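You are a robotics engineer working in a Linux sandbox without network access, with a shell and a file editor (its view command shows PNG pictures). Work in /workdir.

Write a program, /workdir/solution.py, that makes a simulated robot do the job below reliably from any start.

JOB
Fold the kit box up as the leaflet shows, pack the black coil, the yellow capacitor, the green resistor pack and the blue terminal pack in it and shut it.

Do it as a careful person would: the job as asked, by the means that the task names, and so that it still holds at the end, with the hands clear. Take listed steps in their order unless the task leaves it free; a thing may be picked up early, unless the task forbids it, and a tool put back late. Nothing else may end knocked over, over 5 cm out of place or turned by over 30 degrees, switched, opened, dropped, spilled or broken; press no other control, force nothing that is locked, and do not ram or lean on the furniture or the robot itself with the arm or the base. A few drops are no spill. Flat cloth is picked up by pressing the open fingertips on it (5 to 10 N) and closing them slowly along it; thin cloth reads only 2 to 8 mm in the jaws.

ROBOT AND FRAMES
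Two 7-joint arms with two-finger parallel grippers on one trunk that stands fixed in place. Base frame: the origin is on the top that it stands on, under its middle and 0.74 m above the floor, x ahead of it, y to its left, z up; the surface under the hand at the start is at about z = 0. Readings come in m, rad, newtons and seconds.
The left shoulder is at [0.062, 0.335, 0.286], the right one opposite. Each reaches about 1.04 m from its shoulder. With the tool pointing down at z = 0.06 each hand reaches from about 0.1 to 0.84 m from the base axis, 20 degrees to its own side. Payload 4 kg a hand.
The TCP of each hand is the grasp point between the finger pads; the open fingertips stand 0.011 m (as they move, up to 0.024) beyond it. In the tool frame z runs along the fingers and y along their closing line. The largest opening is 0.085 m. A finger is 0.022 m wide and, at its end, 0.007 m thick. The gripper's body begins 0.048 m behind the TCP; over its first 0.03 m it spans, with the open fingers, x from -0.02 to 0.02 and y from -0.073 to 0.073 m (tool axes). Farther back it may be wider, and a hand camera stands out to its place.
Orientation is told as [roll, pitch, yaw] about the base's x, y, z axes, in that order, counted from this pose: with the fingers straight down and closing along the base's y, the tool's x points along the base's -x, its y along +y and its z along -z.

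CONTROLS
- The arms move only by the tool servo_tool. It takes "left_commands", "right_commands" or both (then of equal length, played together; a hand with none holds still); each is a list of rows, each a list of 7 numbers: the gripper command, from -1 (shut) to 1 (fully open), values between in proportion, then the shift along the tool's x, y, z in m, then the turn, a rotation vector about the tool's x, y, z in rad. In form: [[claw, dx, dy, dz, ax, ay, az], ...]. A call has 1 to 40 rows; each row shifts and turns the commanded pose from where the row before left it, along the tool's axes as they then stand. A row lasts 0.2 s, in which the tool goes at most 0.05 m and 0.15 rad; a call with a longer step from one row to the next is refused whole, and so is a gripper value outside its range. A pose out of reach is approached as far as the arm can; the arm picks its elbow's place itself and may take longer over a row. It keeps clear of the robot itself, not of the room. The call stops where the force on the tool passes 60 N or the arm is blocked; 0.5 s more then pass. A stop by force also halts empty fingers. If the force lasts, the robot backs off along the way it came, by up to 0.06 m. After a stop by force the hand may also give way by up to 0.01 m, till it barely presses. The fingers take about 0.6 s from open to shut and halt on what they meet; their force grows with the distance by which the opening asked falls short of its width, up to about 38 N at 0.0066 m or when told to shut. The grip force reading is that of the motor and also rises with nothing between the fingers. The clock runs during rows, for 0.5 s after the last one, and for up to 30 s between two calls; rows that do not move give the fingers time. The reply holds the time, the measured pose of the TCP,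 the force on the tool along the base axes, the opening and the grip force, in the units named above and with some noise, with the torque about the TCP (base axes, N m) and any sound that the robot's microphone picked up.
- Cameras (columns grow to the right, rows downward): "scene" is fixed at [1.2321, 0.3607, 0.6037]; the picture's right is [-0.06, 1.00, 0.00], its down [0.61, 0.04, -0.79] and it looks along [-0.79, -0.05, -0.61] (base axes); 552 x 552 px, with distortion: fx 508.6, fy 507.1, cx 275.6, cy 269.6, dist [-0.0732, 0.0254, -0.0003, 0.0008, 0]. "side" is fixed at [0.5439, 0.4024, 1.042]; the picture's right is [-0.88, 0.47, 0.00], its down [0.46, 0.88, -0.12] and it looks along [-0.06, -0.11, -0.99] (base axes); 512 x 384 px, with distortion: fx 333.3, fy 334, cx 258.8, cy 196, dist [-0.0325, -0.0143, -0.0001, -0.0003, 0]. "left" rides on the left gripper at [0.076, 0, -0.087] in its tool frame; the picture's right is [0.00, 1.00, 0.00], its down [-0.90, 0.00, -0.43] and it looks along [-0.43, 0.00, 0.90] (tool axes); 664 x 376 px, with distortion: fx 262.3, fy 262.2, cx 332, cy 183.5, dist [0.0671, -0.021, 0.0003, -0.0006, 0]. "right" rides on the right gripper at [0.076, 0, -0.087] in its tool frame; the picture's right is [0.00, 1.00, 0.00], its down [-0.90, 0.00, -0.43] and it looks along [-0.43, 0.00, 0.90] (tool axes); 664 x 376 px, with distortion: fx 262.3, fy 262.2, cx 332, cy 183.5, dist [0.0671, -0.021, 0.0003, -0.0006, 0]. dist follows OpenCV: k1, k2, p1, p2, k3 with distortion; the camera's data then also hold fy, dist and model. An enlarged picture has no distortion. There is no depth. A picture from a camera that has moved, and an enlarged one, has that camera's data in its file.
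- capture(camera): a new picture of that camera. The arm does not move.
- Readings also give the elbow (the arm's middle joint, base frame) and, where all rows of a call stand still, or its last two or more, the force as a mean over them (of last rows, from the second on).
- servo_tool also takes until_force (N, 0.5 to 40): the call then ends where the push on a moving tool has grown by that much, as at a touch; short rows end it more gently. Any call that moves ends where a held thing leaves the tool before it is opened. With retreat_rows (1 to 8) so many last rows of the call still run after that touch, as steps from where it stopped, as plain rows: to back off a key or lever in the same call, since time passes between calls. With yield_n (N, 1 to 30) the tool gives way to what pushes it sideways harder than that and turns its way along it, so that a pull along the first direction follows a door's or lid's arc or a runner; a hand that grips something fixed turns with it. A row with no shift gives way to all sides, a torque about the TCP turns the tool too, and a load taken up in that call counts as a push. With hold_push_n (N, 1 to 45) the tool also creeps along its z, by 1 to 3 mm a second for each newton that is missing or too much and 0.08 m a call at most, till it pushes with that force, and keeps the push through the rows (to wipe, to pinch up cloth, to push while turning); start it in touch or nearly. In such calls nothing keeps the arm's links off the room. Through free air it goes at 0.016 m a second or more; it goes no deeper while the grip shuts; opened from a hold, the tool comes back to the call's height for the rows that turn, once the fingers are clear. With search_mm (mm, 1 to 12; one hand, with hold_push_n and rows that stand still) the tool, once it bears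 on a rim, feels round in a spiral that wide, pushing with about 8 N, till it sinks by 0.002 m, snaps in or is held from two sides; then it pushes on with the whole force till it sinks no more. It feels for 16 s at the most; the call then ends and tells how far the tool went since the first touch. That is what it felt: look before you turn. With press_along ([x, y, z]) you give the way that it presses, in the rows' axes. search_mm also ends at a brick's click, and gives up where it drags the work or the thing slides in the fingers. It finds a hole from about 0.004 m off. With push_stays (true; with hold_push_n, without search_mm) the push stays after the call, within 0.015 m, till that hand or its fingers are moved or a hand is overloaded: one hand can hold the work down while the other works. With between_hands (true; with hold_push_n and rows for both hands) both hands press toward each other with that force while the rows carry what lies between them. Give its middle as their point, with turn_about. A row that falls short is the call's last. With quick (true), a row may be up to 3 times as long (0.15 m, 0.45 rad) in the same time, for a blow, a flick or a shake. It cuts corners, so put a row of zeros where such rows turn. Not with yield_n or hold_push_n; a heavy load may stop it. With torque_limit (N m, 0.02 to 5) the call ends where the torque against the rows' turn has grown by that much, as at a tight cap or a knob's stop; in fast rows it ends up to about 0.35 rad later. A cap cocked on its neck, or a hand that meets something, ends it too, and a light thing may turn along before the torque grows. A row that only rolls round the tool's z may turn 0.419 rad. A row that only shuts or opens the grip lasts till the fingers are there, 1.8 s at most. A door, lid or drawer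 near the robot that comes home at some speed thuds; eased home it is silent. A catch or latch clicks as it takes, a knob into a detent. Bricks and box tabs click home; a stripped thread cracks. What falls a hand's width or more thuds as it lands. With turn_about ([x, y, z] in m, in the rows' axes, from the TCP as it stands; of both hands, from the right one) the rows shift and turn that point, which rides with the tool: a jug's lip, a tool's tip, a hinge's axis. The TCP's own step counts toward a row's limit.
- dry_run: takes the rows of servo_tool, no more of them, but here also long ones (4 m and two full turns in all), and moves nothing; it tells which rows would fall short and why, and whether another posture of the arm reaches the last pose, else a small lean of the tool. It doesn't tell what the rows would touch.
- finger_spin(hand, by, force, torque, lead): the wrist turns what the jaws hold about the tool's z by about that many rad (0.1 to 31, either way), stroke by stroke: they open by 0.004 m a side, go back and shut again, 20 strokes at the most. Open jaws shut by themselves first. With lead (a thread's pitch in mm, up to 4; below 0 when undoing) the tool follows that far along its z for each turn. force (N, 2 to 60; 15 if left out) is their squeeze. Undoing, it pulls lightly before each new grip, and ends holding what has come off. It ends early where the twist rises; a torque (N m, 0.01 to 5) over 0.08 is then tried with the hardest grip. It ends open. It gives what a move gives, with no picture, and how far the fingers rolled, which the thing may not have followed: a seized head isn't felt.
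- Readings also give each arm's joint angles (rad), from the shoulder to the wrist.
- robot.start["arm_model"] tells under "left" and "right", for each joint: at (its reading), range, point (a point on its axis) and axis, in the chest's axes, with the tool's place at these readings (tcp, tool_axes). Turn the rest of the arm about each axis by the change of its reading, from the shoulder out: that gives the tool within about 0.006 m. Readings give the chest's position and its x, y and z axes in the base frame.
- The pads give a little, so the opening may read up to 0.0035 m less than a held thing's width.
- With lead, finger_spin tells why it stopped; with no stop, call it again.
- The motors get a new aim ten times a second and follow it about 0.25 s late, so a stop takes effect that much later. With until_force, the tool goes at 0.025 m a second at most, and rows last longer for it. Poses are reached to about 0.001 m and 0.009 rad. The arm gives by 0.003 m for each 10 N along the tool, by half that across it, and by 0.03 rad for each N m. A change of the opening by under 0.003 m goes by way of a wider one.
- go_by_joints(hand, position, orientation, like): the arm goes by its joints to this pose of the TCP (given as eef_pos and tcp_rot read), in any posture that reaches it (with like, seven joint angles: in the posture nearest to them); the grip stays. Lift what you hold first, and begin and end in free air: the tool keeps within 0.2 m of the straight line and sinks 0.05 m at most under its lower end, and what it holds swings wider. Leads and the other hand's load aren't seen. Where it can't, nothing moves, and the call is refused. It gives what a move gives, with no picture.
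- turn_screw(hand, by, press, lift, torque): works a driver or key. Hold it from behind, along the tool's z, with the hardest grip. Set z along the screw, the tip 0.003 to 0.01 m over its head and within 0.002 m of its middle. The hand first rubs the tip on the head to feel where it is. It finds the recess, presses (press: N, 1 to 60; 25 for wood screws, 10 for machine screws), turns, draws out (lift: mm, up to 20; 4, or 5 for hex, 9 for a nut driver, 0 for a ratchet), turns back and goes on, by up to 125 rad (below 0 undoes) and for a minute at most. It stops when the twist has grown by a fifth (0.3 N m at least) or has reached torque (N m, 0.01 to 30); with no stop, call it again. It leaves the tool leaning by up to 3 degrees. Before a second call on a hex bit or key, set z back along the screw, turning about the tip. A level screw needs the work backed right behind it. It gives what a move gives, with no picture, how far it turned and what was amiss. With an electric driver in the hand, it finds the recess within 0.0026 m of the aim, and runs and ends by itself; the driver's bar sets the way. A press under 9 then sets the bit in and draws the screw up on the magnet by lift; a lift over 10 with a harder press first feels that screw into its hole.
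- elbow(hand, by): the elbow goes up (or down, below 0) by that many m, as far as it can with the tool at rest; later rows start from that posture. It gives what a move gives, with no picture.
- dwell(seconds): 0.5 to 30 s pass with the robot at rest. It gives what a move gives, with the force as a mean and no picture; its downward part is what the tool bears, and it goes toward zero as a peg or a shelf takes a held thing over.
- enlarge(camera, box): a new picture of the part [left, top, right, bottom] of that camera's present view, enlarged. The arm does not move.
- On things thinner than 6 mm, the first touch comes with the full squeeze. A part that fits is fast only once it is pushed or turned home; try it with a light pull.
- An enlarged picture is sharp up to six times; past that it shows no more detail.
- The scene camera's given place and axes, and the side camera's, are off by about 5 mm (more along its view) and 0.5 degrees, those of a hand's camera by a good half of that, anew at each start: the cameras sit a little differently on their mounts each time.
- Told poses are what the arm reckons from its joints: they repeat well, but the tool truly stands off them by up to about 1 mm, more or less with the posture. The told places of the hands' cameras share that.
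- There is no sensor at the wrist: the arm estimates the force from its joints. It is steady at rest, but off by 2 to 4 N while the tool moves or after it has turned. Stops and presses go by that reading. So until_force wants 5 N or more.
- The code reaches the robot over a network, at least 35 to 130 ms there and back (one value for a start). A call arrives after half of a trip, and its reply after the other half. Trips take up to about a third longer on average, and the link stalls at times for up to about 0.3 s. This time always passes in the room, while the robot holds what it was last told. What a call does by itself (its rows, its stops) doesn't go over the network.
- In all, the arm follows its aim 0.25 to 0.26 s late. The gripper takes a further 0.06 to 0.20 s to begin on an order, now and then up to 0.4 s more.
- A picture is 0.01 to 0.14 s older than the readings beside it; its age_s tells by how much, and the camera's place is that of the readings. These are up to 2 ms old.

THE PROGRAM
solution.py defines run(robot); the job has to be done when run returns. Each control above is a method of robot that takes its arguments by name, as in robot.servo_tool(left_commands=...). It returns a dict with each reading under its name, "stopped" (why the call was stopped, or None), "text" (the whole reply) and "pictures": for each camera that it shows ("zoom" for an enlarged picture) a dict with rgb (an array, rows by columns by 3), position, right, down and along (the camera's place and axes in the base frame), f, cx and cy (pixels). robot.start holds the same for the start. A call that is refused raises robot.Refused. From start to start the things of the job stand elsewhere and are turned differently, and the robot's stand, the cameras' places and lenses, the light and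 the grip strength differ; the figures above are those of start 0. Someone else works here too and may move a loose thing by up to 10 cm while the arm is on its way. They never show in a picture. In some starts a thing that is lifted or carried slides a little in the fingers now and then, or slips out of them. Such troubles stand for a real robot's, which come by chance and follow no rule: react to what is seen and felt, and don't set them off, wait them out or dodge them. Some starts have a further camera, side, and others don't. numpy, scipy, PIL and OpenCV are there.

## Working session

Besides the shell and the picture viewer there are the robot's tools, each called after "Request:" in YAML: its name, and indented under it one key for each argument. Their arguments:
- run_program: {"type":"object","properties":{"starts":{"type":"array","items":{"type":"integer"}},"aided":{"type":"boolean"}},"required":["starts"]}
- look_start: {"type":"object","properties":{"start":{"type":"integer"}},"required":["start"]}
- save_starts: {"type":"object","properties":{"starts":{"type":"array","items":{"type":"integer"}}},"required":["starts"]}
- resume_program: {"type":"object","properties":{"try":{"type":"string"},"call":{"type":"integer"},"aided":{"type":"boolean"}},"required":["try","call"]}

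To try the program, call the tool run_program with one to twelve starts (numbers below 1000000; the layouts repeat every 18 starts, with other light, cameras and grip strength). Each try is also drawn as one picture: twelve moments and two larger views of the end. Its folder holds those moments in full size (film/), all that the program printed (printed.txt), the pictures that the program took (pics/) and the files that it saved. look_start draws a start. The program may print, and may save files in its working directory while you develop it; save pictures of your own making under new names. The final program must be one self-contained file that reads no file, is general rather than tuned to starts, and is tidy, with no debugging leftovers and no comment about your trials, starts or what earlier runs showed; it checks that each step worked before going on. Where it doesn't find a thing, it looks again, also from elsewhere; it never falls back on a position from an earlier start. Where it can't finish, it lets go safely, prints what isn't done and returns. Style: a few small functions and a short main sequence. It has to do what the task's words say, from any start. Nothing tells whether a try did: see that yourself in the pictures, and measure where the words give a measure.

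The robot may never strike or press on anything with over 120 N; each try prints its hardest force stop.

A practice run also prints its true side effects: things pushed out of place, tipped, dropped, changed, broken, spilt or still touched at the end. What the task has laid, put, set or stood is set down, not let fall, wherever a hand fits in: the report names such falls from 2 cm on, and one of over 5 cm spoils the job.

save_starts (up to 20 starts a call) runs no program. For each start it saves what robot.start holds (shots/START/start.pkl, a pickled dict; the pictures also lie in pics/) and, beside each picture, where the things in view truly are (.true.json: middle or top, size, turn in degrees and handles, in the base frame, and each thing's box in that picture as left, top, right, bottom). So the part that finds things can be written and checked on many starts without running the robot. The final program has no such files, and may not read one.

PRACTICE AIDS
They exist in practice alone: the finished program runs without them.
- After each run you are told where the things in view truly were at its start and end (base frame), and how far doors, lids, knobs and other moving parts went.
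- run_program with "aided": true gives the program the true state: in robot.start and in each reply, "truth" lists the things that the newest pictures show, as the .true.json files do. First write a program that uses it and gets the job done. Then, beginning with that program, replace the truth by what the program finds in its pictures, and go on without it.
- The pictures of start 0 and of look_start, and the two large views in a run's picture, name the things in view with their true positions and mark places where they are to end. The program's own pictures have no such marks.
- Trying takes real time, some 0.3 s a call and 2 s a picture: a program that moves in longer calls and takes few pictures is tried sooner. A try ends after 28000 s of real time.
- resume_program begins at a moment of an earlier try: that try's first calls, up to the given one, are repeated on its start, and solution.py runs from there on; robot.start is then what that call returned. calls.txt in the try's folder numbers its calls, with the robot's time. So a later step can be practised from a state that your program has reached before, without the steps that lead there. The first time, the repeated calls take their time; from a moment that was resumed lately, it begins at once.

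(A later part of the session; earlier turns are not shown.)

Request:
run_program:
  starts: [1009,1010,1012,1013,1014,1015,1016,1019,1020]

```text
start 1009: the program ran to its end; ended at 476 s after 276 calls; force stops 0; side effects: none; picture: runs/070_start1009/film.png
truly, at the start (base frame, m): kit box middle [0.549, 0.078, 0.002], turned 81.0 degrees; black coil middle [0.891, 0.221, 0.011], turned 21.0 degrees; kit box inside top [0.547, 0.078, 0.003], turned 81.0 degrees; yellow capacitor middle [0.579, 0.272, 0.011], turned 99.0 degrees; green resistor pack middle [0.716, 0.324, 0.009], turned -76.0 degrees; blue terminal pack middle [0.793, 0.225, 0.011], turned -70.0 degrees; leaflet middle [0.438, -0.198, 0.133], turned 162.0 degrees; kit box left back ear middle [0.416, -0.014, 0.002], turned to 0.0 degrees (shut 90.0, open 0.0); kit box left lid wing middle [0.303, 0.015, 0.002], turned to 0.0 degrees (shut 90.0, open 0.0); kit box right back ear middle [0.452, 0.207, 0.002], turned to 0.0 degrees (shut 90.0, open 0.0); kit box back wall middle [0.433, 0.097, 0.002], turned to -0.0 degrees (shut 90.0, open 0.0); kit box left side middle [0.531, -0.033, 0.002], turned to 0.0 degrees (shut 90.0, open 0.0); kit box right lid wing middle [0.336, 0.217, 0.002], turned to 0.0 degrees (shut 90.0, open 0.0); kit box lid middle [0.323, 0.115, 0.002], turned to 0.0 degrees (shut 90.0, open 0.0); kit box right side middle [0.568, 0.188, 0.002], turned to 0.0 degrees (shut 90.0, open 0.0); kit box lid flap middle [0.217, 0.133, 0.002], turned to 0.0 degrees (shut 90.0, open 0.0)
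truly, at the end (base frame, m): kit box middle [0.449, 0.151, 0.002], turned 88.0 degrees; black coil middle [0.411, 0.191, 0.014], turned -16.0 degrees; kit box inside top [0.447, 0.151, 0.003], turned 88.0 degrees; yellow capacitor middle [0.489, 0.108, 0.014], turned 133.0 degrees; green resistor pack middle [0.415, 0.119, 0.012], turned 43.0 degrees; blue terminal pack middle [0.486, 0.185, 0.014], turned 43.0 degrees; kit box right lid wing middle [0.449, 0.234, 0.033], turned to 87.8 degrees (shut 90.0, open 0.0); kit box left lid wing middle [0.443, 0.068, 0.033], turned to 87.8 degrees (shut 90.0, open 0.0); kit box right side middle [0.452, 0.238, 0.027], turned to 89.2 degrees (shut 90.0, open 0.0); kit box left side middle [0.446, 0.064, 0.027], turned to 89.2 degrees (shut 90.0, open 0.0); kit box lid middle [0.443, 0.151, 0.053], turned to 91.4 degrees (shut 90.0, open 0.0); kit box right back ear middle [0.363, 0.213, 0.027], turned to 89.8 degrees (shut 90.0, open 0.0); kit box left back ear middle [0.358, 0.096, 0.027], turned to 89.8 degrees (shut 90.0, open 0.0); kit box right front ear middle [0.54, 0.205, 0.027], turned to 89.6 degrees (shut 90.0, open 0.0); kit box left front ear middle [0.535, 0.09, 0.027], turned to 89.6 degrees (shut 90.0, open 0.0); kit box wall top middle [0.537, 0.147, 0.053], turned to 81.5 degrees (shut 90.0, open 0.0)
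truly, parts that move: kit box left back ear turns from 90 (shut) to 0 (open) degrees: 0 at the start, -10.9 to 90 on the way, 89.8 at the end; kit box left lid wing turns from 90 (shut) to 0 (open) degrees: 0 at the start, 0 to 108.1 on the way, 87.8 at the end; kit box right back ear turns from 90 (shut) to 0 (open) degrees: 0 at the start, -10.8 to 90 on the way, 89.8 at the end; kit box back wall turns from 90 (shut) to 0 (open) degrees: -0 at the start, -6.3 to 90.5 on the way, 88.4 at the end; kit box left side turns from 90 (shut) to 0 (open) degrees: 0 at the start, 0 to 90.2 on the way, 89.2 at the end; kit box right lid wing turns from 90 (shut) to 0 (open) degrees: 0 at the start, -0.2 to 111.5 on the way, 87.8 at the end; kit box lid turns from 90 (shut) to 0 (open) degrees: 0 at the start, -0.1 to 91.4 on the way, 91.4 at the end; kit box right side turns from 90 (shut) to 0 (open) degrees: 0 at the start, 0 to 90.5 on the way, 89.2 at the end

start 1010: the program ran to its end; ended at 492 s after 279 calls; force stops 0; side effects: none; picture: runs/070_start1010/film.png
truly, at the start (base frame, m): kit box middle [0.536, 0.144, 0.002], turned 69.0 degrees; black coil middle [0.73, 0.288, 0.011], turned -51.0 degrees; kit box inside top [0.535, 0.144, 0.003], turned 69.0 degrees; yellow capacitor middle [0.875, 0.283, 0.011], turned -164.0 degrees; green resistor pack middle [0.86, 0.196, 0.009], turned 43.0 degrees; blue terminal pack middle [0.75, -0.039, 0.011], turned -109.0 degrees; leaflet middle [0.354, -0.155, 0.133], turned 161.0 degrees; kit box left front ear middle [0.607, -0.003, 0.002], turned to -0.0 degrees (shut 90.0, open 0.0); kit box left side middle [0.497, 0.039, 0.002], turned to 0.0 degrees (shut 90.0, open 0.0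); kit box right back ear middle [0.467, 0.29, 0.002], turned to 0.0 degrees (shut 90.0, open 0.0); kit box front wall middle [0.646, 0.102, 0.002], turned to -0.0 degrees (shut 90.0, open 0.0); kit box left back ear middle [0.388, 0.08, 0.002], turned to 0.0 degrees (shut 90.0, open 0.0); kit box wall top middle [0.673, 0.092, 0.002], turned to -0.0 degrees (shut 90.0, open 0.0); kit box right side middle [0.576, 0.249, 0.002], turned to 0.0 degrees (shut 90.0, open 0.0); kit box inner wall middle [0.7, 0.082, 0.002], turned to 0.0 degrees (shut 90.0, open 0.0); kit box right lid wing middle [0.355, 0.321, 0.002], turned to 0.0 degrees (shut 90.0, open 0.0)
truly, at the end (base frame, m): kit box middle [0.464, 0.171, 0.002], turned 85.0 degrees; black coil middle [0.426, 0.214, 0.014], turned -95.0 degrees; kit box inside top [0.462, 0.172, 0.003], turned 85.0 degrees; yellow capacitor middle [0.5, 0.127, 0.014], turned 130.0 degrees; green resistor pack middle [0.426, 0.142, 0.012], turned 40.0 degrees; blue terminal pack middle [0.5, 0.202, 0.014], turned -50.0 degrees; kit box right lid wing middle [0.468, 0.254, 0.032], turned to 87.8 degrees (shut 90.0, open 0.0); kit box left lid wing middle [0.453, 0.089, 0.032], turned to 87.8 degrees (shut 90.0, open 0.0); kit box right side middle [0.472, 0.258, 0.027], turned to 89.2 degrees (shut 90.0, open 0.0); kit box left side middle [0.456, 0.085, 0.027], turned to 89.2 degrees (shut 90.0, open 0.0); kit box lid middle [0.457, 0.172, 0.052], turned to 92.1 degrees (shut 90.0, open 0.0); kit box right back ear middle [0.381, 0.237, 0.027], turned to 90.0 degrees (shut 90.0, open 0.0); kit box left back ear middle [0.371, 0.121, 0.027], turned to 90.0 degrees (shut 90.0, open 0.0); kit box right front ear middle [0.557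, 0.221, 0.027], turned to 89.6 degrees (shut 90.0, open 0.0); kit box left front ear middle [0.547, 0.106, 0.027], turned to 89.6 degrees (shut 90.0, open 0.0); kit box wall top middle [0.552, 0.164, 0.053], turned to 81.2 degrees (shut 90.0, open 0.0)
truly, parts that move: kit box left front ear turns from 90 (shut) to 0 (open) degrees: -0 at the start, -9.3 to 108.5 on the way, 89.6 at the end; kit box left side turns from 90 (shut) to 0 (open) degrees: 0 at the start, 0 to 90.4 on the way, 89.2 at the end; kit box right back ear turns from 90 (shut) to 0 (open) degrees: 0 at the start, -10.9 to 90 on the way, 90 at the end; kit box front wall turns from 90 (shut) to 0 (open) degrees: -0 at the start, -0 to 91.2 on the way, 89.5 at the end; kit box left back ear turns from 90 (shut) to 0 (open) degrees: 0 at the start, -9.3 to 90 on the way, 90 at the end; kit box wall top turns from 90 (shut) to 0 (open) degrees: -0 at the start, -0 to 96.7 on the way, 81.2 at the end; kit box right side turns from 90 (shut) to 0 (open) degrees: 0 at the start, 0 to 90 on the way, 89.2 at the end; kit box inner wall turns from 90 (shut) to 0 (open) degrees: 0 at the start, 0 to 108 on the way, 97.9 at the end

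start 1012: the program ran to its end; ended at 561 s after 328 calls; force stops 0; side effects: none; picture: runs/070_start1012/film.png
truly, at the start (base frame, m): kit box middle [0.482, 0.212, 0.002], turned 77.0 degrees; black coil middle [0.652, 0.359, 0.011], turned 101.0 degrees; kit box inside top [0.48, 0.212, 0.003], turned 77.0 degrees; yellow capacitor middle [0.724, 0.289, 0.011], turned -51.0 degrees; green resistor pack middle [0.765, 0.186, 0.009], turned 142.0 degrees; blue terminal pack middle [0.908, 0.165, 0.011], turned -5.0 degrees; leaflet middle [0.403, -0.131, 0.133], turned 167.0 degrees; kit box right back ear middle [0.393, 0.347, 0.002], turned to 0.0 degrees (shut 90.0, open 0.0); kit box right side middle [0.507, 0.321, 0.002], turned to 0.0 degrees (shut 90.0, open 0.0); kit box left side middle [0.457, 0.102, 0.002], turned to 0.0 degrees (shut 90.0, open 0.0); kit box right lid wing middle [0.278, 0.363, 0.002], turned to 0.0 degrees (shut 90.0, open 0.0); kit box left back ear middle [0.343, 0.129, 0.002], turned to 0.0 degrees (shut 90.0, open 0.0); kit box right front ear middle [0.621, 0.295, 0.002], turned to -0.0 degrees (shut 90.0, open 0.0); kit box back wall middle [0.368, 0.238, 0.002], turned to -0.0 degrees (shut 90.0, open 0.0); kit box left front ear middle [0.571, 0.076, 0.002], turned to -0.0 degrees (shut 90.0, open 0.0); kit box left lid wing middle [0.232, 0.164, 0.002], turned to 0.0 degrees (shut 90.0, open 0.0)
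truly, at the end (base frame, m): kit box middle [0.483, 0.183, 0.002], turned 86.0 degrees; black coil middle [0.446, 0.222, 0.014], turned 54.0 degrees; kit box inside top [0.482, 0.183, 0.003], turned 86.0 degrees; yellow capacitor middle [0.521, 0.138, 0.014], turned -50.0 degrees; green resistor pack middle [0.448, 0.153, 0.012], turned -139.0 degrees; blue terminal pack middle [0.521, 0.216, 0.014], turned 41.0 degrees; kit box right lid wing middle [0.487, 0.265, 0.032], turned to 87.8 degrees (shut 90.0, open 0.0); kit box left lid wing middle [0.474, 0.1, 0.032], turned to 87.8 degrees (shut 90.0, open 0.0); kit box right side middle [0.49, 0.269, 0.027], turned to 89.2 degrees (shut 90.0, open 0.0); kit box left side middle [0.477, 0.096, 0.027], turned to 89.2 degrees (shut 90.0, open 0.0); kit box lid middle [0.477, 0.183, 0.052], turned to 91.5 degrees (shut 90.0, open 0.0); kit box right back ear middle [0.4, 0.247, 0.027], turned to 89.6 degrees (shut 90.0, open 0.0); kit box left back ear middle [0.391, 0.131, 0.027], turned to 89.6 degrees (shut 90.0, open 0.0); kit box right front ear middle [0.576, 0.233, 0.027], turned to 89.6 degrees (shut 90.0, open 0.0); kit box left front ear middle [0.567, 0.119, 0.027], turned to 89.6 degrees (shut 90.0, open 0.0); kit box wall top middle [0.572, 0.176, 0.053], turned to 81.5 degrees (shut 90.0, open 0.0)
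truly, parts that move: kit box right back ear turns from 90 (shut) to 0 (open) degrees: 0 at the start, -10.5 to 90.1 on the way, 89.6 at the end; kit box right side turns from 90 (shut) to 0 (open) degrees: 0 at the start, 0 to 90.3 on the way, 89.2 at the end; kit box left side turns from 90 (shut) to 0 (open) degrees: 0 at the start, 0 to 90.1 on the way, 89.2 at the end; kit box right lid wing turns from 90 (shut) to 0 (open) degrees: 0 at the start, -0.2 to 114.9 on the way, 87.8 at the end; kit box left back ear turns from 90 (shut) to 0 (open) degrees: 0 at the start, -10.6 to 90 on the way, 89.6 at the end; kit box right front ear turns from 90 (shut) to 0 (open) degrees: -0 at the start, -10.6 to 114.5 on the way, 89.6 at the end; kit box back wall turns from 90 (shut) to 0 (open) degrees: -0 at the start, -5.9 to 90.5 on the way, 88.6 at the end; kit box left front ear turns from 90 (shut) to 0 (open) degrees: -0 at the start, -10.7 to 106.6 on the way, 89.6 at the end

start 1013: the program ran to its end; ended at 488 s after 293 calls; force stops 0; side effects: none; picture: runs/070_start1013/film.png
truly, at the start (base frame, m): kit box middle [0.507, 0.277, 0.002], turned 87.0 degrees; black coil middle [0.75, 0.239, 0.011], turned -98.0 degrees; kit box inside top [0.505, 0.277, 0.003], turned 87.0 degrees; yellow capacitor middle [0.824, 0.111, 0.011], turned 104.0 degrees; green resistor pack middle [0.676, 0.087, 0.009], turned 18.0 degrees; blue terminal pack middle [0.706, -0.032, 0.011], turned -65.0 degrees; leaflet middle [0.362, -0.141, 0.133], turned 162.0 degrees; kit box right back ear middle [0.397, 0.395, 0.002], turned to 0.0 degrees (shut 90.0, open 0.0); kit box right side middle [0.513, 0.389, 0.002], turned to -0.0 degrees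 (shut 90.0, open 0.0); kit box back wall middle [0.39, 0.283, 0.002], turned to -0.0 degrees (shut 90.0, open 0.0); kit box right lid wing middle [0.281, 0.392, 0.002], turned to 0.0 degrees (shut 90.0, open 0.0); kit box right front ear middle [0.631, 0.382, 0.002], turned to -0.0 degrees (shut 90.0, open 0.0); kit box lid middle [0.278, 0.29, 0.002], turned to 0.0 degrees (shut 90.0, open 0.0); kit box front wall middle [0.624, 0.27, 0.002], turned to -0.0 degrees (shut 90.0, open 0.0); kit box left back ear middle [0.384, 0.171, 0.002], turned to 0.0 degrees (shut 90.0, open 0.0); kit box left side middle [0.501, 0.165, 0.002], turned to 0.0 degrees (shut 90.0, open 0.0)
truly, at the end (base frame, m): kit box middle [0.474, 0.187, 0.002], turned 86.0 degrees; black coil middle [0.437, 0.228, 0.014], turned -132.0 degrees; kit box inside top [0.472, 0.187, 0.003], turned 86.0 degrees; yellow capacitor middle [0.511, 0.144, 0.014], turned 41.0 degrees; green resistor pack middle [0.439, 0.157, 0.012], turned 41.0 degrees; blue terminal pack middle [0.513, 0.223, 0.014], turned 41.0 degrees; kit box right lid wing middle [0.477, 0.269, 0.033], turned to 87.8 degrees (shut 90.0, open 0.0); kit box left lid wing middle [0.465, 0.104, 0.033], turned to 87.8 degrees (shut 90.0, open 0.0); kit box right side middle [0.48, 0.273, 0.027], turned to 89.2 degrees (shut 90.0, open 0.0); kit box left side middle [0.468, 0.1, 0.027], turned to 89.2 degrees (shut 90.0, open 0.0); kit box lid middle [0.467, 0.187, 0.052], turned to 92.0 degrees (shut 90.0, open 0.0); kit box right back ear middle [0.391, 0.251, 0.027], turned to 90.3 degrees (shut 90.0, open 0.0); kit box left back ear middle [0.382, 0.135, 0.027], turned to 90.3 degrees (shut 90.0, open 0.0); kit box right front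 ear middle [0.566, 0.238, 0.027], turned to 89.6 degrees (shut 90.0, open 0.0); kit box left front ear middle [0.558, 0.123, 0.027], turned to 89.6 degrees (shut 90.0, open 0.0); kit box wall top middle [0.562, 0.18, 0.053], turned to 82.2 degrees (shut 90.0, open 0.0)
truly, parts that move: kit box right back ear turns from 90 (shut) to 0 (open) degrees: 0 at the start, -10.4 to 90.3 on the way, 90.3 at the end; kit box right side turns from 90 (shut) to 0 (open) degrees: -0 at the start, -0 to 90.4 on the way, 89.2 at the end; kit box back wall turns from 90 (shut) to 0 (open) degrees: -0 at the start, -6.7 to 90.4 on the way, 88 at the end; kit box right lid wing turns from 90 (shut) to 0 (open) degrees: 0 at the start, -0.1 to 108.1 on the way, 87.8 at the end; kit box right front ear turns from 90 (shut) to 0 (open) degrees: -0 at the start, -10.4 to 115.7 on the way, 89.6 at the end; kit box lid turns from 90 (shut) to 0 (open) degrees: 0 at the start, -0.1 to 92 on the way, 92 at the end; kit box front wall turns from 90 (shut) to 0 (open) degrees: -0 at the start, -0 to 91.2 on the way, 89.5 at the end; kit box left back ear turns from 90 (shut) to 0 (open) degrees: 0 at the start, -11 to 90.3 on the way, 90.3 at the end

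start 1014: the program ran to its end; ended at 508 s after 295 calls; force stops 0; side effects: none; picture: runs/070_start1014/film.png
truly, at the start (base frame, m): kit box middle [0.419, 0.249, 0.002], turned 81.0 degrees; black coil middle [0.651, 0.328, 0.011], turned -100.0 degrees; kit box inside top [0.417, 0.249, 0.003], turned 81.0 degrees; yellow capacitor middle [0.767, 0.242, 0.011], turned -162.0 degrees; green resistor pack middle [0.672, 0.182, 0.009], turned -23.0 degrees; blue terminal pack middle [0.783, -0.011, 0.011], turned -166.0 degrees; leaflet middle [0.359, -0.157, 0.133], turned 174.0 degrees; kit box right side middle [0.436, 0.36, 0.002], turned to -0.0 degrees (shut 90.0, open 0.0); kit box right front ear middle [0.552, 0.342, 0.002], turned to -0.0 degrees (shut 90.0, open 0.0); kit box right back ear middle [0.321, 0.378, 0.002], turned to 0.0 degrees (shut 90.0, open 0.0); kit box left front ear middle [0.518, 0.12, 0.002], turned to -0.0 degrees (shut 90.0, open 0.0); kit box left side middle [0.401, 0.138, 0.002], turned to 0.0 degrees (shut 90.0, open 0.0); kit box front wall middle [0.535, 0.231, 0.002], turned to -0.0 degrees (shut 90.0, open 0.0); kit box back wall middle [0.303, 0.267, 0.002], turned to -0.0 degrees (shut 90.0, open 0.0); kit box wall top middle [0.563, 0.227, 0.002], turned to -0.0 degrees (shut 90.0, open 0.0); kit box right lid wing middle [0.205, 0.386, 0.002], turned to 0.0 degrees (shut 90.0, open 0.0)
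truly, at the end (base frame, m): kit box middle [0.455, 0.167, 0.002], turned 86.0 degrees; black coil middle [0.419, 0.209, 0.014], turned -153.0 degrees; kit box inside top [0.453, 0.167, 0.003], turned 86.0 degrees; yellow capacitor middle [0.494, 0.122, 0.014], turned 131.0 degrees; green resistor pack middle [0.42, 0.137, 0.012], turned 41.0 degrees; blue terminal pack middle [0.491, 0.2, 0.014], turned -138.0 degrees; kit box left lid wing middle [0.447, 0.085, 0.033], turned to 87.8 degrees (shut 90.0, open 0.0); kit box right lid wing middle [0.458, 0.25, 0.032], turned to 87.8 degrees (shut 90.0, open 0.0); kit box left side middle [0.449, 0.081, 0.027], turned to 89.2 degrees (shut 90.0, open 0.0); kit box right side middle [0.461, 0.254, 0.027], turned to 89.2 degrees (shut 90.0, open 0.0); kit box lid middle [0.449, 0.168, 0.052], turned to 90.7 degrees (shut 90.0, open 0.0); kit box left back ear middle [0.363, 0.115, 0.027], turned to 90.5 degrees (shut 90.0, open 0.0); kit box right back ear middle [0.371, 0.231, 0.027], turned to 90.5 degrees (shut 90.0, open 0.0); kit box left front ear middle [0.539, 0.104, 0.027], turned to 89.6 degrees (shut 90.0, open 0.0); kit box right front ear middle [0.547, 0.219, 0.027], turned to 89.6 degrees (shut 90.0, open 0.0); kit box wall top middle [0.543, 0.161, 0.053], turned to 81.6 degrees (shut 90.0, open 0.0)
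truly, parts that move: kit box right side turns from 90 (shut) to 0 (open) degrees: -0 at the start, -0 to 90.8 on the way, 89.2 at the end; kit box right front ear turns from 90 (shut) to 0 (open) degrees: -0 at the start, -10.7 to 113.7 on the way, 89.6 at the end; kit box right back ear turns from 90 (shut) to 0 (open) degrees: 0 at the start, -10.7 to 90.5 on the way, 90.5 at the end; kit box left front ear turns from 90 (shut) to 0 (open) degrees: -0 at the start, -10.8 to 108.4 on the way, 89.6 at the end; kit box left side turns from 90 (shut) to 0 (open) degrees: 0 at the start, 0 to 90.4 on the way, 89.2 at the end; kit box front wall turns from 90 (shut) to 0 (open) degrees: -0 at the start, -0 to 91.2 on the way, 89.5 at the end; kit box back wall turns from 90 (shut) to 0 (open) degrees: -0 at the start, -6.1 to 90.5 on the way, 89.3 at the end; kit box wall top turns from 90 (shut) to 0 (open) degrees: -0 at the start, -0 to 97.1 on the way, 81.6 at the end

start 1015: the program ran to its end; ended at 475 s after 277 calls; force stops 0; side effects: none; picture: runs/070_start1015/film.png
truly, at the start (base frame, m): kit box middle [0.452, 0.237, 0.002], turned 89.0 degrees; black coil middle [0.83, 0.121, 0.011], turned 162.0 degrees; kit box inside top [0.45, 0.237, 0.003], turned 89.0 degrees; yellow capacitor middle [0.731, 0.347, 0.011], turned -172.0 degrees; green resistor pack middle [0.74, 0.248, 0.009], turned 57.0 degrees; blue terminal pack middle [0.712, 0.123, 0.011], turned -46.0 degrees; leaflet middle [0.478, -0.181, 0.133], turned -177.0 degrees; kit box left back ear middle [0.333, 0.127, 0.002], turned to 0.0 degrees (shut 90.0, open 0.0); kit box right side middle [0.453, 0.349, 0.002], turned to 0.0 degrees (shut 90.0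, open 0.0); kit box left side middle [0.45, 0.125, 0.002], turned to 0.0 degrees (shut 90.0, open 0.0); kit box right back ear middle [0.336, 0.351, 0.002], turned to 0.0 degrees (shut 90.0, open 0.0); kit box back wall middle [0.334, 0.239, 0.002], turned to -0.0 degrees (shut 90.0, open 0.0); kit box right front ear middle [0.57, 0.348, 0.002], turned to -0.0 degrees (shut 90.0, open 0.0); kit box front wall middle [0.569, 0.236, 0.002], turned to -0.0 degrees (shut 90.0, open 0.0); kit box left lid wing middle [0.218, 0.138, 0.002], turned to 0.0 degrees (shut 90.0, open 0.0); kit box wall top middle [0.598, 0.235, 0.002], turned to -0.0 degrees (shut 90.0, open 0.0)
truly, at the end (base frame, m): kit box middle [0.451, 0.151, 0.002], turned 85.0 degrees; black coil middle [0.414, 0.193, 0.014], turned 128.0 degrees; kit box inside top [0.45, 0.151, 0.003], turned 85.0 degrees; blue terminal pack middle [0.487, 0.18, 0.014], turned 39.0 degrees; kit box right lid wing middle [0.456, 0.234, 0.033], turned to 87.8 degrees (shut 90.0, open 0.0); kit box left lid wing middle [0.441, 0.069, 0.033], turned to 87.8 degrees (shut 90.0, open 0.0); kit box right side middle [0.459, 0.237, 0.027], turned to 89.2 degrees (shut 90.0, open 0.0); kit box left side middle [0.444, 0.064, 0.027], turned to 89.2 degrees (shut 90.0, open 0.0); kit box lid middle [0.445, 0.152, 0.053], turned to 91.6 degrees (shut 90.0, open 0.0); kit box left back ear middle [0.358, 0.101, 0.027], turned to 89.7 degrees (shut 90.0, open 0.0); kit box right back ear middle [0.369, 0.217, 0.027], turned to 89.7 degrees (shut 90.0, open 0.0); kit box right front ear middle [0.545, 0.2, 0.027], turned to 89.6 degrees (shut 90.0, open 0.0); kit box left front ear middle [0.534, 0.086, 0.027], turned to 89.6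 degrees (shut 90.0, open 0.0); kit box wall top middle [0.54, 0.143, 0.053], turned to 82.5 degrees (shut 90.0, open 0.0); kit box lid flap middle [0.532, 0.144, 0.032], turned to 88.3 degrees (shut 90.0, open 0.0); kit box inner wall middle [0.536, 0.143, 0.028], turned to 96.6 degrees (shut 90.0, open 0.0)
truly, parts that move: kit box left back ear turns from 90 (shut) to 0 (open) degrees: 0 at the start, -11.6 to 90 on the way, 89.7 at the end; kit box right side turns from 90 (shut) to 0 (open) degrees: 0 at the start, 0 to 90.4 on the way, 89.2 at the end; kit box left side turns from 90 (shut) to 0 (open) degrees: 0 at the start, 0 to 90.4 on the way, 89.2 at the end; kit box right back ear turns from 90 (shut) to 0 (open) degrees: 0 at the start, -12 to 90.1 on the way, 89.7 at the end; kit box back wall turns from 90 (shut) to 0 (open) degrees: -0 at the start, -6.4 to 90.5 on the way, 88.4 at the end; kit box right front ear turns from 90 (shut) to 0 (open) degrees: -0 at the start, -12 to 110.7 on the way, 89.6 at the end; kit box front wall turns from 90 (shut) to 0 (open) degrees: -0 at the start, -0 to 91.2 on the way, 89.5 at the end; kit box left lid wing turns from 90 (shut) to 0 (open) degrees: 0 at the start, 0 to 110.5 on the way, 87.8 at the end

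start 1016: the program ran to its end; ended at 465 s after 278 calls; force stops 0; side effects: none; picture: runs/070_start1016/film.png
truly, at the start (base frame, m): kit box middle [0.416, 0.11, 0.002], turned 95.0 degrees; black coil middle [0.761, 0.21, 0.011], turned -153.0 degrees; kit box inside top [0.414, 0.11, 0.003], turned 95.0 degrees; yellow capacitor middle [0.644, 0.302, 0.011], turned 7.0 degrees; green resistor pack middle [0.899, 0.128, 0.009], turned 92.0 degrees; blue terminal pack middle [0.77, 0.08, 0.011], turned 93.0 degrees; leaflet middle [0.444, -0.209, 0.133], turned 170.0 degrees; kit box left front ear middle [0.542, 0.008, 0.002], turned to -0.0 degrees (shut 90.0, open 0.0); kit box left side middle [0.425, -0.002, 0.002], turned to 0.0 degrees (shut 90.0, open 0.0); kit box front wall middle [0.533, 0.12, 0.002], turned to -0.0 degrees (shut 90.0, open 0.0); kit box wall top middle [0.561, 0.122, 0.002], turned to -0.0 degrees (shut 90.0, open 0.0); kit box inner wall middle [0.59, 0.124, 0.002], turned to 0.0 degrees (shut 90.0, open 0.0); kit box right front ear middle [0.524, 0.231, 0.002], turned to -0.0 degrees (shut 90.0, open 0.0); kit box left back ear middle [0.309, -0.012, 0.002], turned to 0.0 degrees (shut 90.0, open 0.0); kit box right side middle [0.406, 0.222, 0.002], turned to 0.0 degrees (shut 90.0, open 0.0); kit box back wall middle [0.299, 0.1, 0.002], turned to -0.0 degrees (shut 90.0, open 0.0)
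truly, at the end (base frame, m): kit box middle [0.454, 0.167, 0.002], turned 89.0 degrees; black coil middle [0.416, 0.208, 0.014], turned -180.0 degrees; kit box inside top [0.453, 0.167, 0.003], turned 89.0 degrees; yellow capacitor middle [0.494, 0.126, 0.014], turned -47.0 degrees; green resistor pack middle [0.419, 0.137, 0.012], turned -137.0 degrees; blue terminal pack middle [0.491, 0.203, 0.014], turned 134.0 degrees; kit box right lid wing middle [0.453, 0.25, 0.033], turned to 87.8 degrees (shut 90.0, open 0.0); kit box left lid wing middle [0.449, 0.085, 0.033], turned to 87.8 degrees (shut 90.0, open 0.0); kit box right side middle [0.456, 0.254, 0.027], turned to 89.2 degrees (shut 90.0, open 0.0); kit box left side middle [0.452, 0.08, 0.027], turned to 89.2 degrees (shut 90.0, open 0.0); kit box lid middle [0.448, 0.167, 0.053], turned to 91.5 degrees (shut 90.0, open 0.0); kit box left back ear middle [0.365, 0.111, 0.027], turned to 90.2 degrees (shut 90.0, open 0.0); kit box right front ear middle [0.544, 0.223, 0.027], turned to 89.6 degrees (shut 90.0, open 0.0); kit box right back ear middle [0.367, 0.228, 0.027], turned to 90.1 degrees (shut 90.0, open 0.0); kit box wall top middle [0.543, 0.165, 0.053], turned to 85.9 degrees (shut 90.0, open 0.0); kit box left front ear middle [0.541, 0.108, 0.027], turned to 89.6 degrees (shut 90.0, open 0.0)
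truly, parts that move: kit box left front ear turns from 90 (shut) to 0 (open) degrees: -0 at the start, -10.9 to 109.8 on the way, 89.6 at the end; kit box left side turns from 90 (shut) to 0 (open) degrees: 0 at the start, 0 to 90.3 on the way, 89.2 at the end; kit box front wall turns from 90 (shut) to 0 (open) degrees: -0 at the start, -0 to 91.3 on the way, 89.4 at the end; kit box wall top turns from 90 (shut) to 0 (open) degrees: -0 at the start, -0 to 96.7 on the way, 85.9 at the end; kit box inner wall turns from 90 (shut) to 0 (open) degrees: 0 at the start, 0 to 108.3 on the way, 93.3 at the end; kit box right front ear turns from 90 (shut) to 0 (open) degrees: -0 at the start, -9.9 to 112.8 on the way, 89.6 at the end; kit box left back ear turns from 90 (shut) to 0 (open) degrees: 0 at the start, -10.9 to 90.2 on the way, 90.2 at the end; kit box right side turns from 90 (shut) to 0 (open) degrees: 0 at the start, 0 to 90.4 on the way, 89.2 at the end

start 1019: the program ran to its end; ended at 458 s after 276 calls; force stops 0; side effects: none; picture: runs/070_start1019/film.png
truly, at the start (base frame, m): kit box middle [0.401, 0.199, 0.002], turned 111.0 degrees; black coil middle [0.717, 0.117, 0.011], turned 64.0 degrees; kit box inside top [0.399, 0.199, 0.003], turned 111.0 degrees; yellow capacitor middle [0.731, 0.205, 0.011], turned 20.0 degrees; green resistor pack middle [0.837, 0.072, 0.009], turned 6.0 degrees; blue terminal pack middle [0.708, 0.296, 0.011], turned -154.0 degrees; kit box right front ear middle [0.471, 0.346, 0.002], turned to -0.0 degrees (shut 90.0, open 0.0); kit box right side middle [0.361, 0.304, 0.002], turned to 0.0 degrees (shut 90.0, open 0.0); kit box front wall middle [0.511, 0.241, 0.002],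 turned to -0.0 degrees (shut 90.0, open 0.0); kit box wall top middle [0.538, 0.251, 0.002], turned to -0.0 degrees (shut 90.0, open 0.0); leaflet middle [0.481, -0.17, 0.133], turned -167.0 degrees; kit box inner wall middle [0.564, 0.261, 0.002], turned to 0.0 degrees (shut 90.0, open 0.0); kit box left back ear middle [0.331, 0.053, 0.002], turned to 0.0 degrees (shut 90.0, open 0.0); kit box right back ear middle [0.252, 0.263, 0.002], turned to 0.0 degrees (shut 90.0, open 0.0); kit box left side middle [0.44, 0.094, 0.002], turned to 0.0 degrees (shut 90.0, open 0.0); kit box left lid wing middle [0.219, 0.022, 0.002], turned to 0.0 degrees (shut 90.0, open 0.0)
truly, at the end (base frame, m): kit box middle [0.462, 0.182, 0.002], turned 89.0 degrees; black coil middle [0.422, 0.222, 0.014], turned 43.0 degrees; kit box inside top [0.46, 0.182, 0.003], turned 89.0 degrees; yellow capacitor middle [0.501, 0.142, 0.014], turned -46.0 degrees; green resistor pack middle [0.427, 0.148, 0.012], turned 44.0 degrees; blue terminal pack middle [0.498, 0.217, 0.014], turned -136.0 degrees; kit box right lid wing middle [0.46, 0.265, 0.033], turned to 87.8 degrees (shut 90.0, open 0.0); kit box left lid wing middle [0.458, 0.099, 0.033], turned to 87.8 degrees (shut 90.0, open 0.0); kit box right side middle [0.463, 0.269, 0.027], turned to 89.2 degrees (shut 90.0, open 0.0); kit box left side middle [0.461, 0.095, 0.027], turned to 89.2 degrees (shut 90.0, open 0.0); kit box lid middle [0.455, 0.182, 0.053], turned to 91.8 degrees (shut 90.0, open 0.0); kit box right back ear middle [0.375, 0.241, 0.027], turned to 90.2 degrees (shut 90.0, open 0.0); kit box left back ear middle [0.373, 0.125, 0.027], turned to 90.2 degrees (shut 90.0, open 0.0); kit box right front ear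 middle [0.551, 0.238, 0.027], turned to 89.6 degrees (shut 90.0, open 0.0); kit box left front ear middle [0.55, 0.123, 0.027], turned to 89.6 degrees (shut 90.0, open 0.0); kit box wall top middle [0.551, 0.181, 0.053], turned to 81.5 degrees (shut 90.0, open 0.0)
truly, parts that move: kit box right front ear turns from 90 (shut) to 0 (open) degrees: -0 at the start, -11.6 to 111 on the way, 89.6 at the end; kit box right side turns from 90 (shut) to 0 (open) degrees: 0 at the start, 0 to 90 on the way, 89.2 at the end; kit box front wall turns from 90 (shut) to 0 (open) degrees: -0 at the start, -0 to 91.2 on the way, 89.5 at the end; kit box wall top turns from 90 (shut) to 0 (open) degrees: -0 at the start, -0 to 96.3 on the way, 81.5 at the end; kit box inner wall turns from 90 (shut) to 0 (open) degrees: 0 at the start, 0 to 108.2 on the way, 97.6 at the end; kit box left back ear turns from 90 (shut) to 0 (open) degrees: 0 at the start, -10.8 to 90.2 on the way, 90.2 at the end; kit box right back ear turns from 90 (shut) to 0 (open) degrees: 0 at the start, -11.6 to 90.2 on the way, 90.2 at the end; kit box left side turns from 90 (shut) to 0 (open) degrees: 0 at the start, 0 to 90.5 on the way, 89.2 at the end

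start 1020: the program ran to its end; ended at 437 s after 258 calls; force stops 0; side effects: none; picture: runs/070_start1020/film.png
truly, at the start (base frame, m): kit box middle [0.454, 0.191, 0.002], turned 99.0 degrees; black coil middle [0.88, 0.17, 0.011], turned -13.0 degrees; kit box inside top [0.452, 0.19, 0.003], turned 99.0 degrees; yellow capacitor middle [0.726, 0.343, 0.011], turned -178.0 degrees; green resistor pack middle [0.817, 0.308, 0.009], turned -8.0 degrees; blue terminal pack middle [0.723, 0.031, 0.011], turned 65.0 degrees; leaflet middle [0.438, -0.114, 0.133], turned 176.0 degrees; kit box right side middle [0.437, 0.302, 0.002], turned to 0.0 degrees (shut 90.0, open 0.0); kit box left side middle [0.471, 0.08, 0.002], turned to 0.0 degrees (shut 90.0, open 0.0); kit box left back ear middle [0.355, 0.062, 0.002], turned to 0.0 degrees (shut 90.0, open 0.0); kit box right back ear middle [0.322, 0.284, 0.002], turned to 0.0 degrees (shut 90.0, open 0.0); kit box right front ear middle [0.554, 0.319, 0.002], turned to -0.0 degrees (shut 90.0, open 0.0); kit box left front ear middle [0.587, 0.097, 0.002], turned to -0.0 degrees (shut 90.0, open 0.0); kit box back wall middle [0.338, 0.173, 0.002], turned to -0.0 degrees (shut 90.0, open 0.0); kit box front wall middle [0.57, 0.208, 0.002], turned to -0.0 degrees (shut 90.0, open 0.0); kit box left lid wing middle [0.239, 0.055, 0.002], turned to 0.0 degrees (shut 90.0, open 0.0)
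truly, at the end (base frame, m): kit box middle [0.445, 0.194, 0.002], turned 90.0 degrees; black coil middle [0.407, 0.233, 0.014], turned -45.0 degrees; kit box inside top [0.444, 0.194, 0.003], turned 90.0 degrees; yellow capacitor middle [0.487, 0.153, 0.014], turned 135.0 degrees; green resistor pack middle [0.413, 0.16, 0.012], turned 45.0 degrees; blue terminal pack middle [0.48, 0.229, 0.014], turned 135.0 degrees; kit box right lid wing middle [0.442, 0.277, 0.032], turned to 87.8 degrees (shut 90.0, open 0.0); kit box left lid wing middle [0.442, 0.111, 0.032], turned to 87.8 degrees (shut 90.0, open 0.0); kit box right side middle [0.445, 0.281, 0.027], turned to 89.3 degrees (shut 90.0, open 0.0); kit box left side middle [0.446, 0.107, 0.027], turned to 89.3 degrees (shut 90.0, open 0.0); kit box lid middle [0.439, 0.194, 0.052], turned to 92.3 degrees (shut 90.0, open 0.0); kit box left back ear middle [0.357, 0.135, 0.027], turned to 90.2 degrees (shut 90.0, open 0.0); kit box right front ear middle [0.534, 0.252, 0.027], turned to 89.6 degrees (shut 90.0, open 0.0); kit box left front ear middle [0.534, 0.137, 0.027], turned to 89.6 degrees (shut 90.0, open 0.0); kit box wall top middle [0.534, 0.194, 0.053], turned to 83.1 degrees (shut 90.0, open 0.0); leaflet middle [0.438, -0.114, 0.133], turned 176.0 degrees
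truly, parts that move: kit box right side turns from 90 (shut) to 0 (open) degrees: 0 at the start, 0 to 90.8 on the way, 89.3 at the end; kit box left side turns from 90 (shut) to 0 (open) degrees: 0 at the start, 0 to 90.4 on the way, 89.3 at the end; kit box left back ear turns from 90 (shut) to 0 (open) degrees: 0 at the start, -10.1 to 90.2 on the way, 90.2 at the end; kit box right back ear turns from 90 (shut) to 0 (open) degrees: 0 at the start, -11.6 to 90.2 on the way, 90.2 at the end; kit box right front ear turns from 90 (shut) to 0 (open) degrees: -0 at the start, -11.6 to 112 on the way, 89.6 at the end; kit box left front ear turns from 90 (shut) to 0 (open) degrees: -0 at the start, -10.1 to 107.9 on the way, 89.6 at the end; kit box back wall turns from 90 (shut) to 0 (open) degrees: -0 at the start, -6.4 to 89.8 on the way, 88 at the end; kit box front wall turns from 90 (shut) to 0 (open) degrees: -0 at the start, -0 to 91.2 on the way, 89.5 at the end
```

```bash
cd /workdir; ls runs/070_start1015/pics/*.png | tail -12 | xargs -n1 basename | tr '\n' ' '; F=$(ls runs/070_start1015/pics/*left.png | tail -2); python3 dev/vis.py 2 600 $F; cat runs/070_*/printed.txt | head
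```

```text
274_zoom.png 275_left.png 276_left.png 282_zoom.png 283_left.png 284_right.png 286_scene.png 287_left.png 289_scene.png 307_zoom.png 308_left.png 309_right.png 
```

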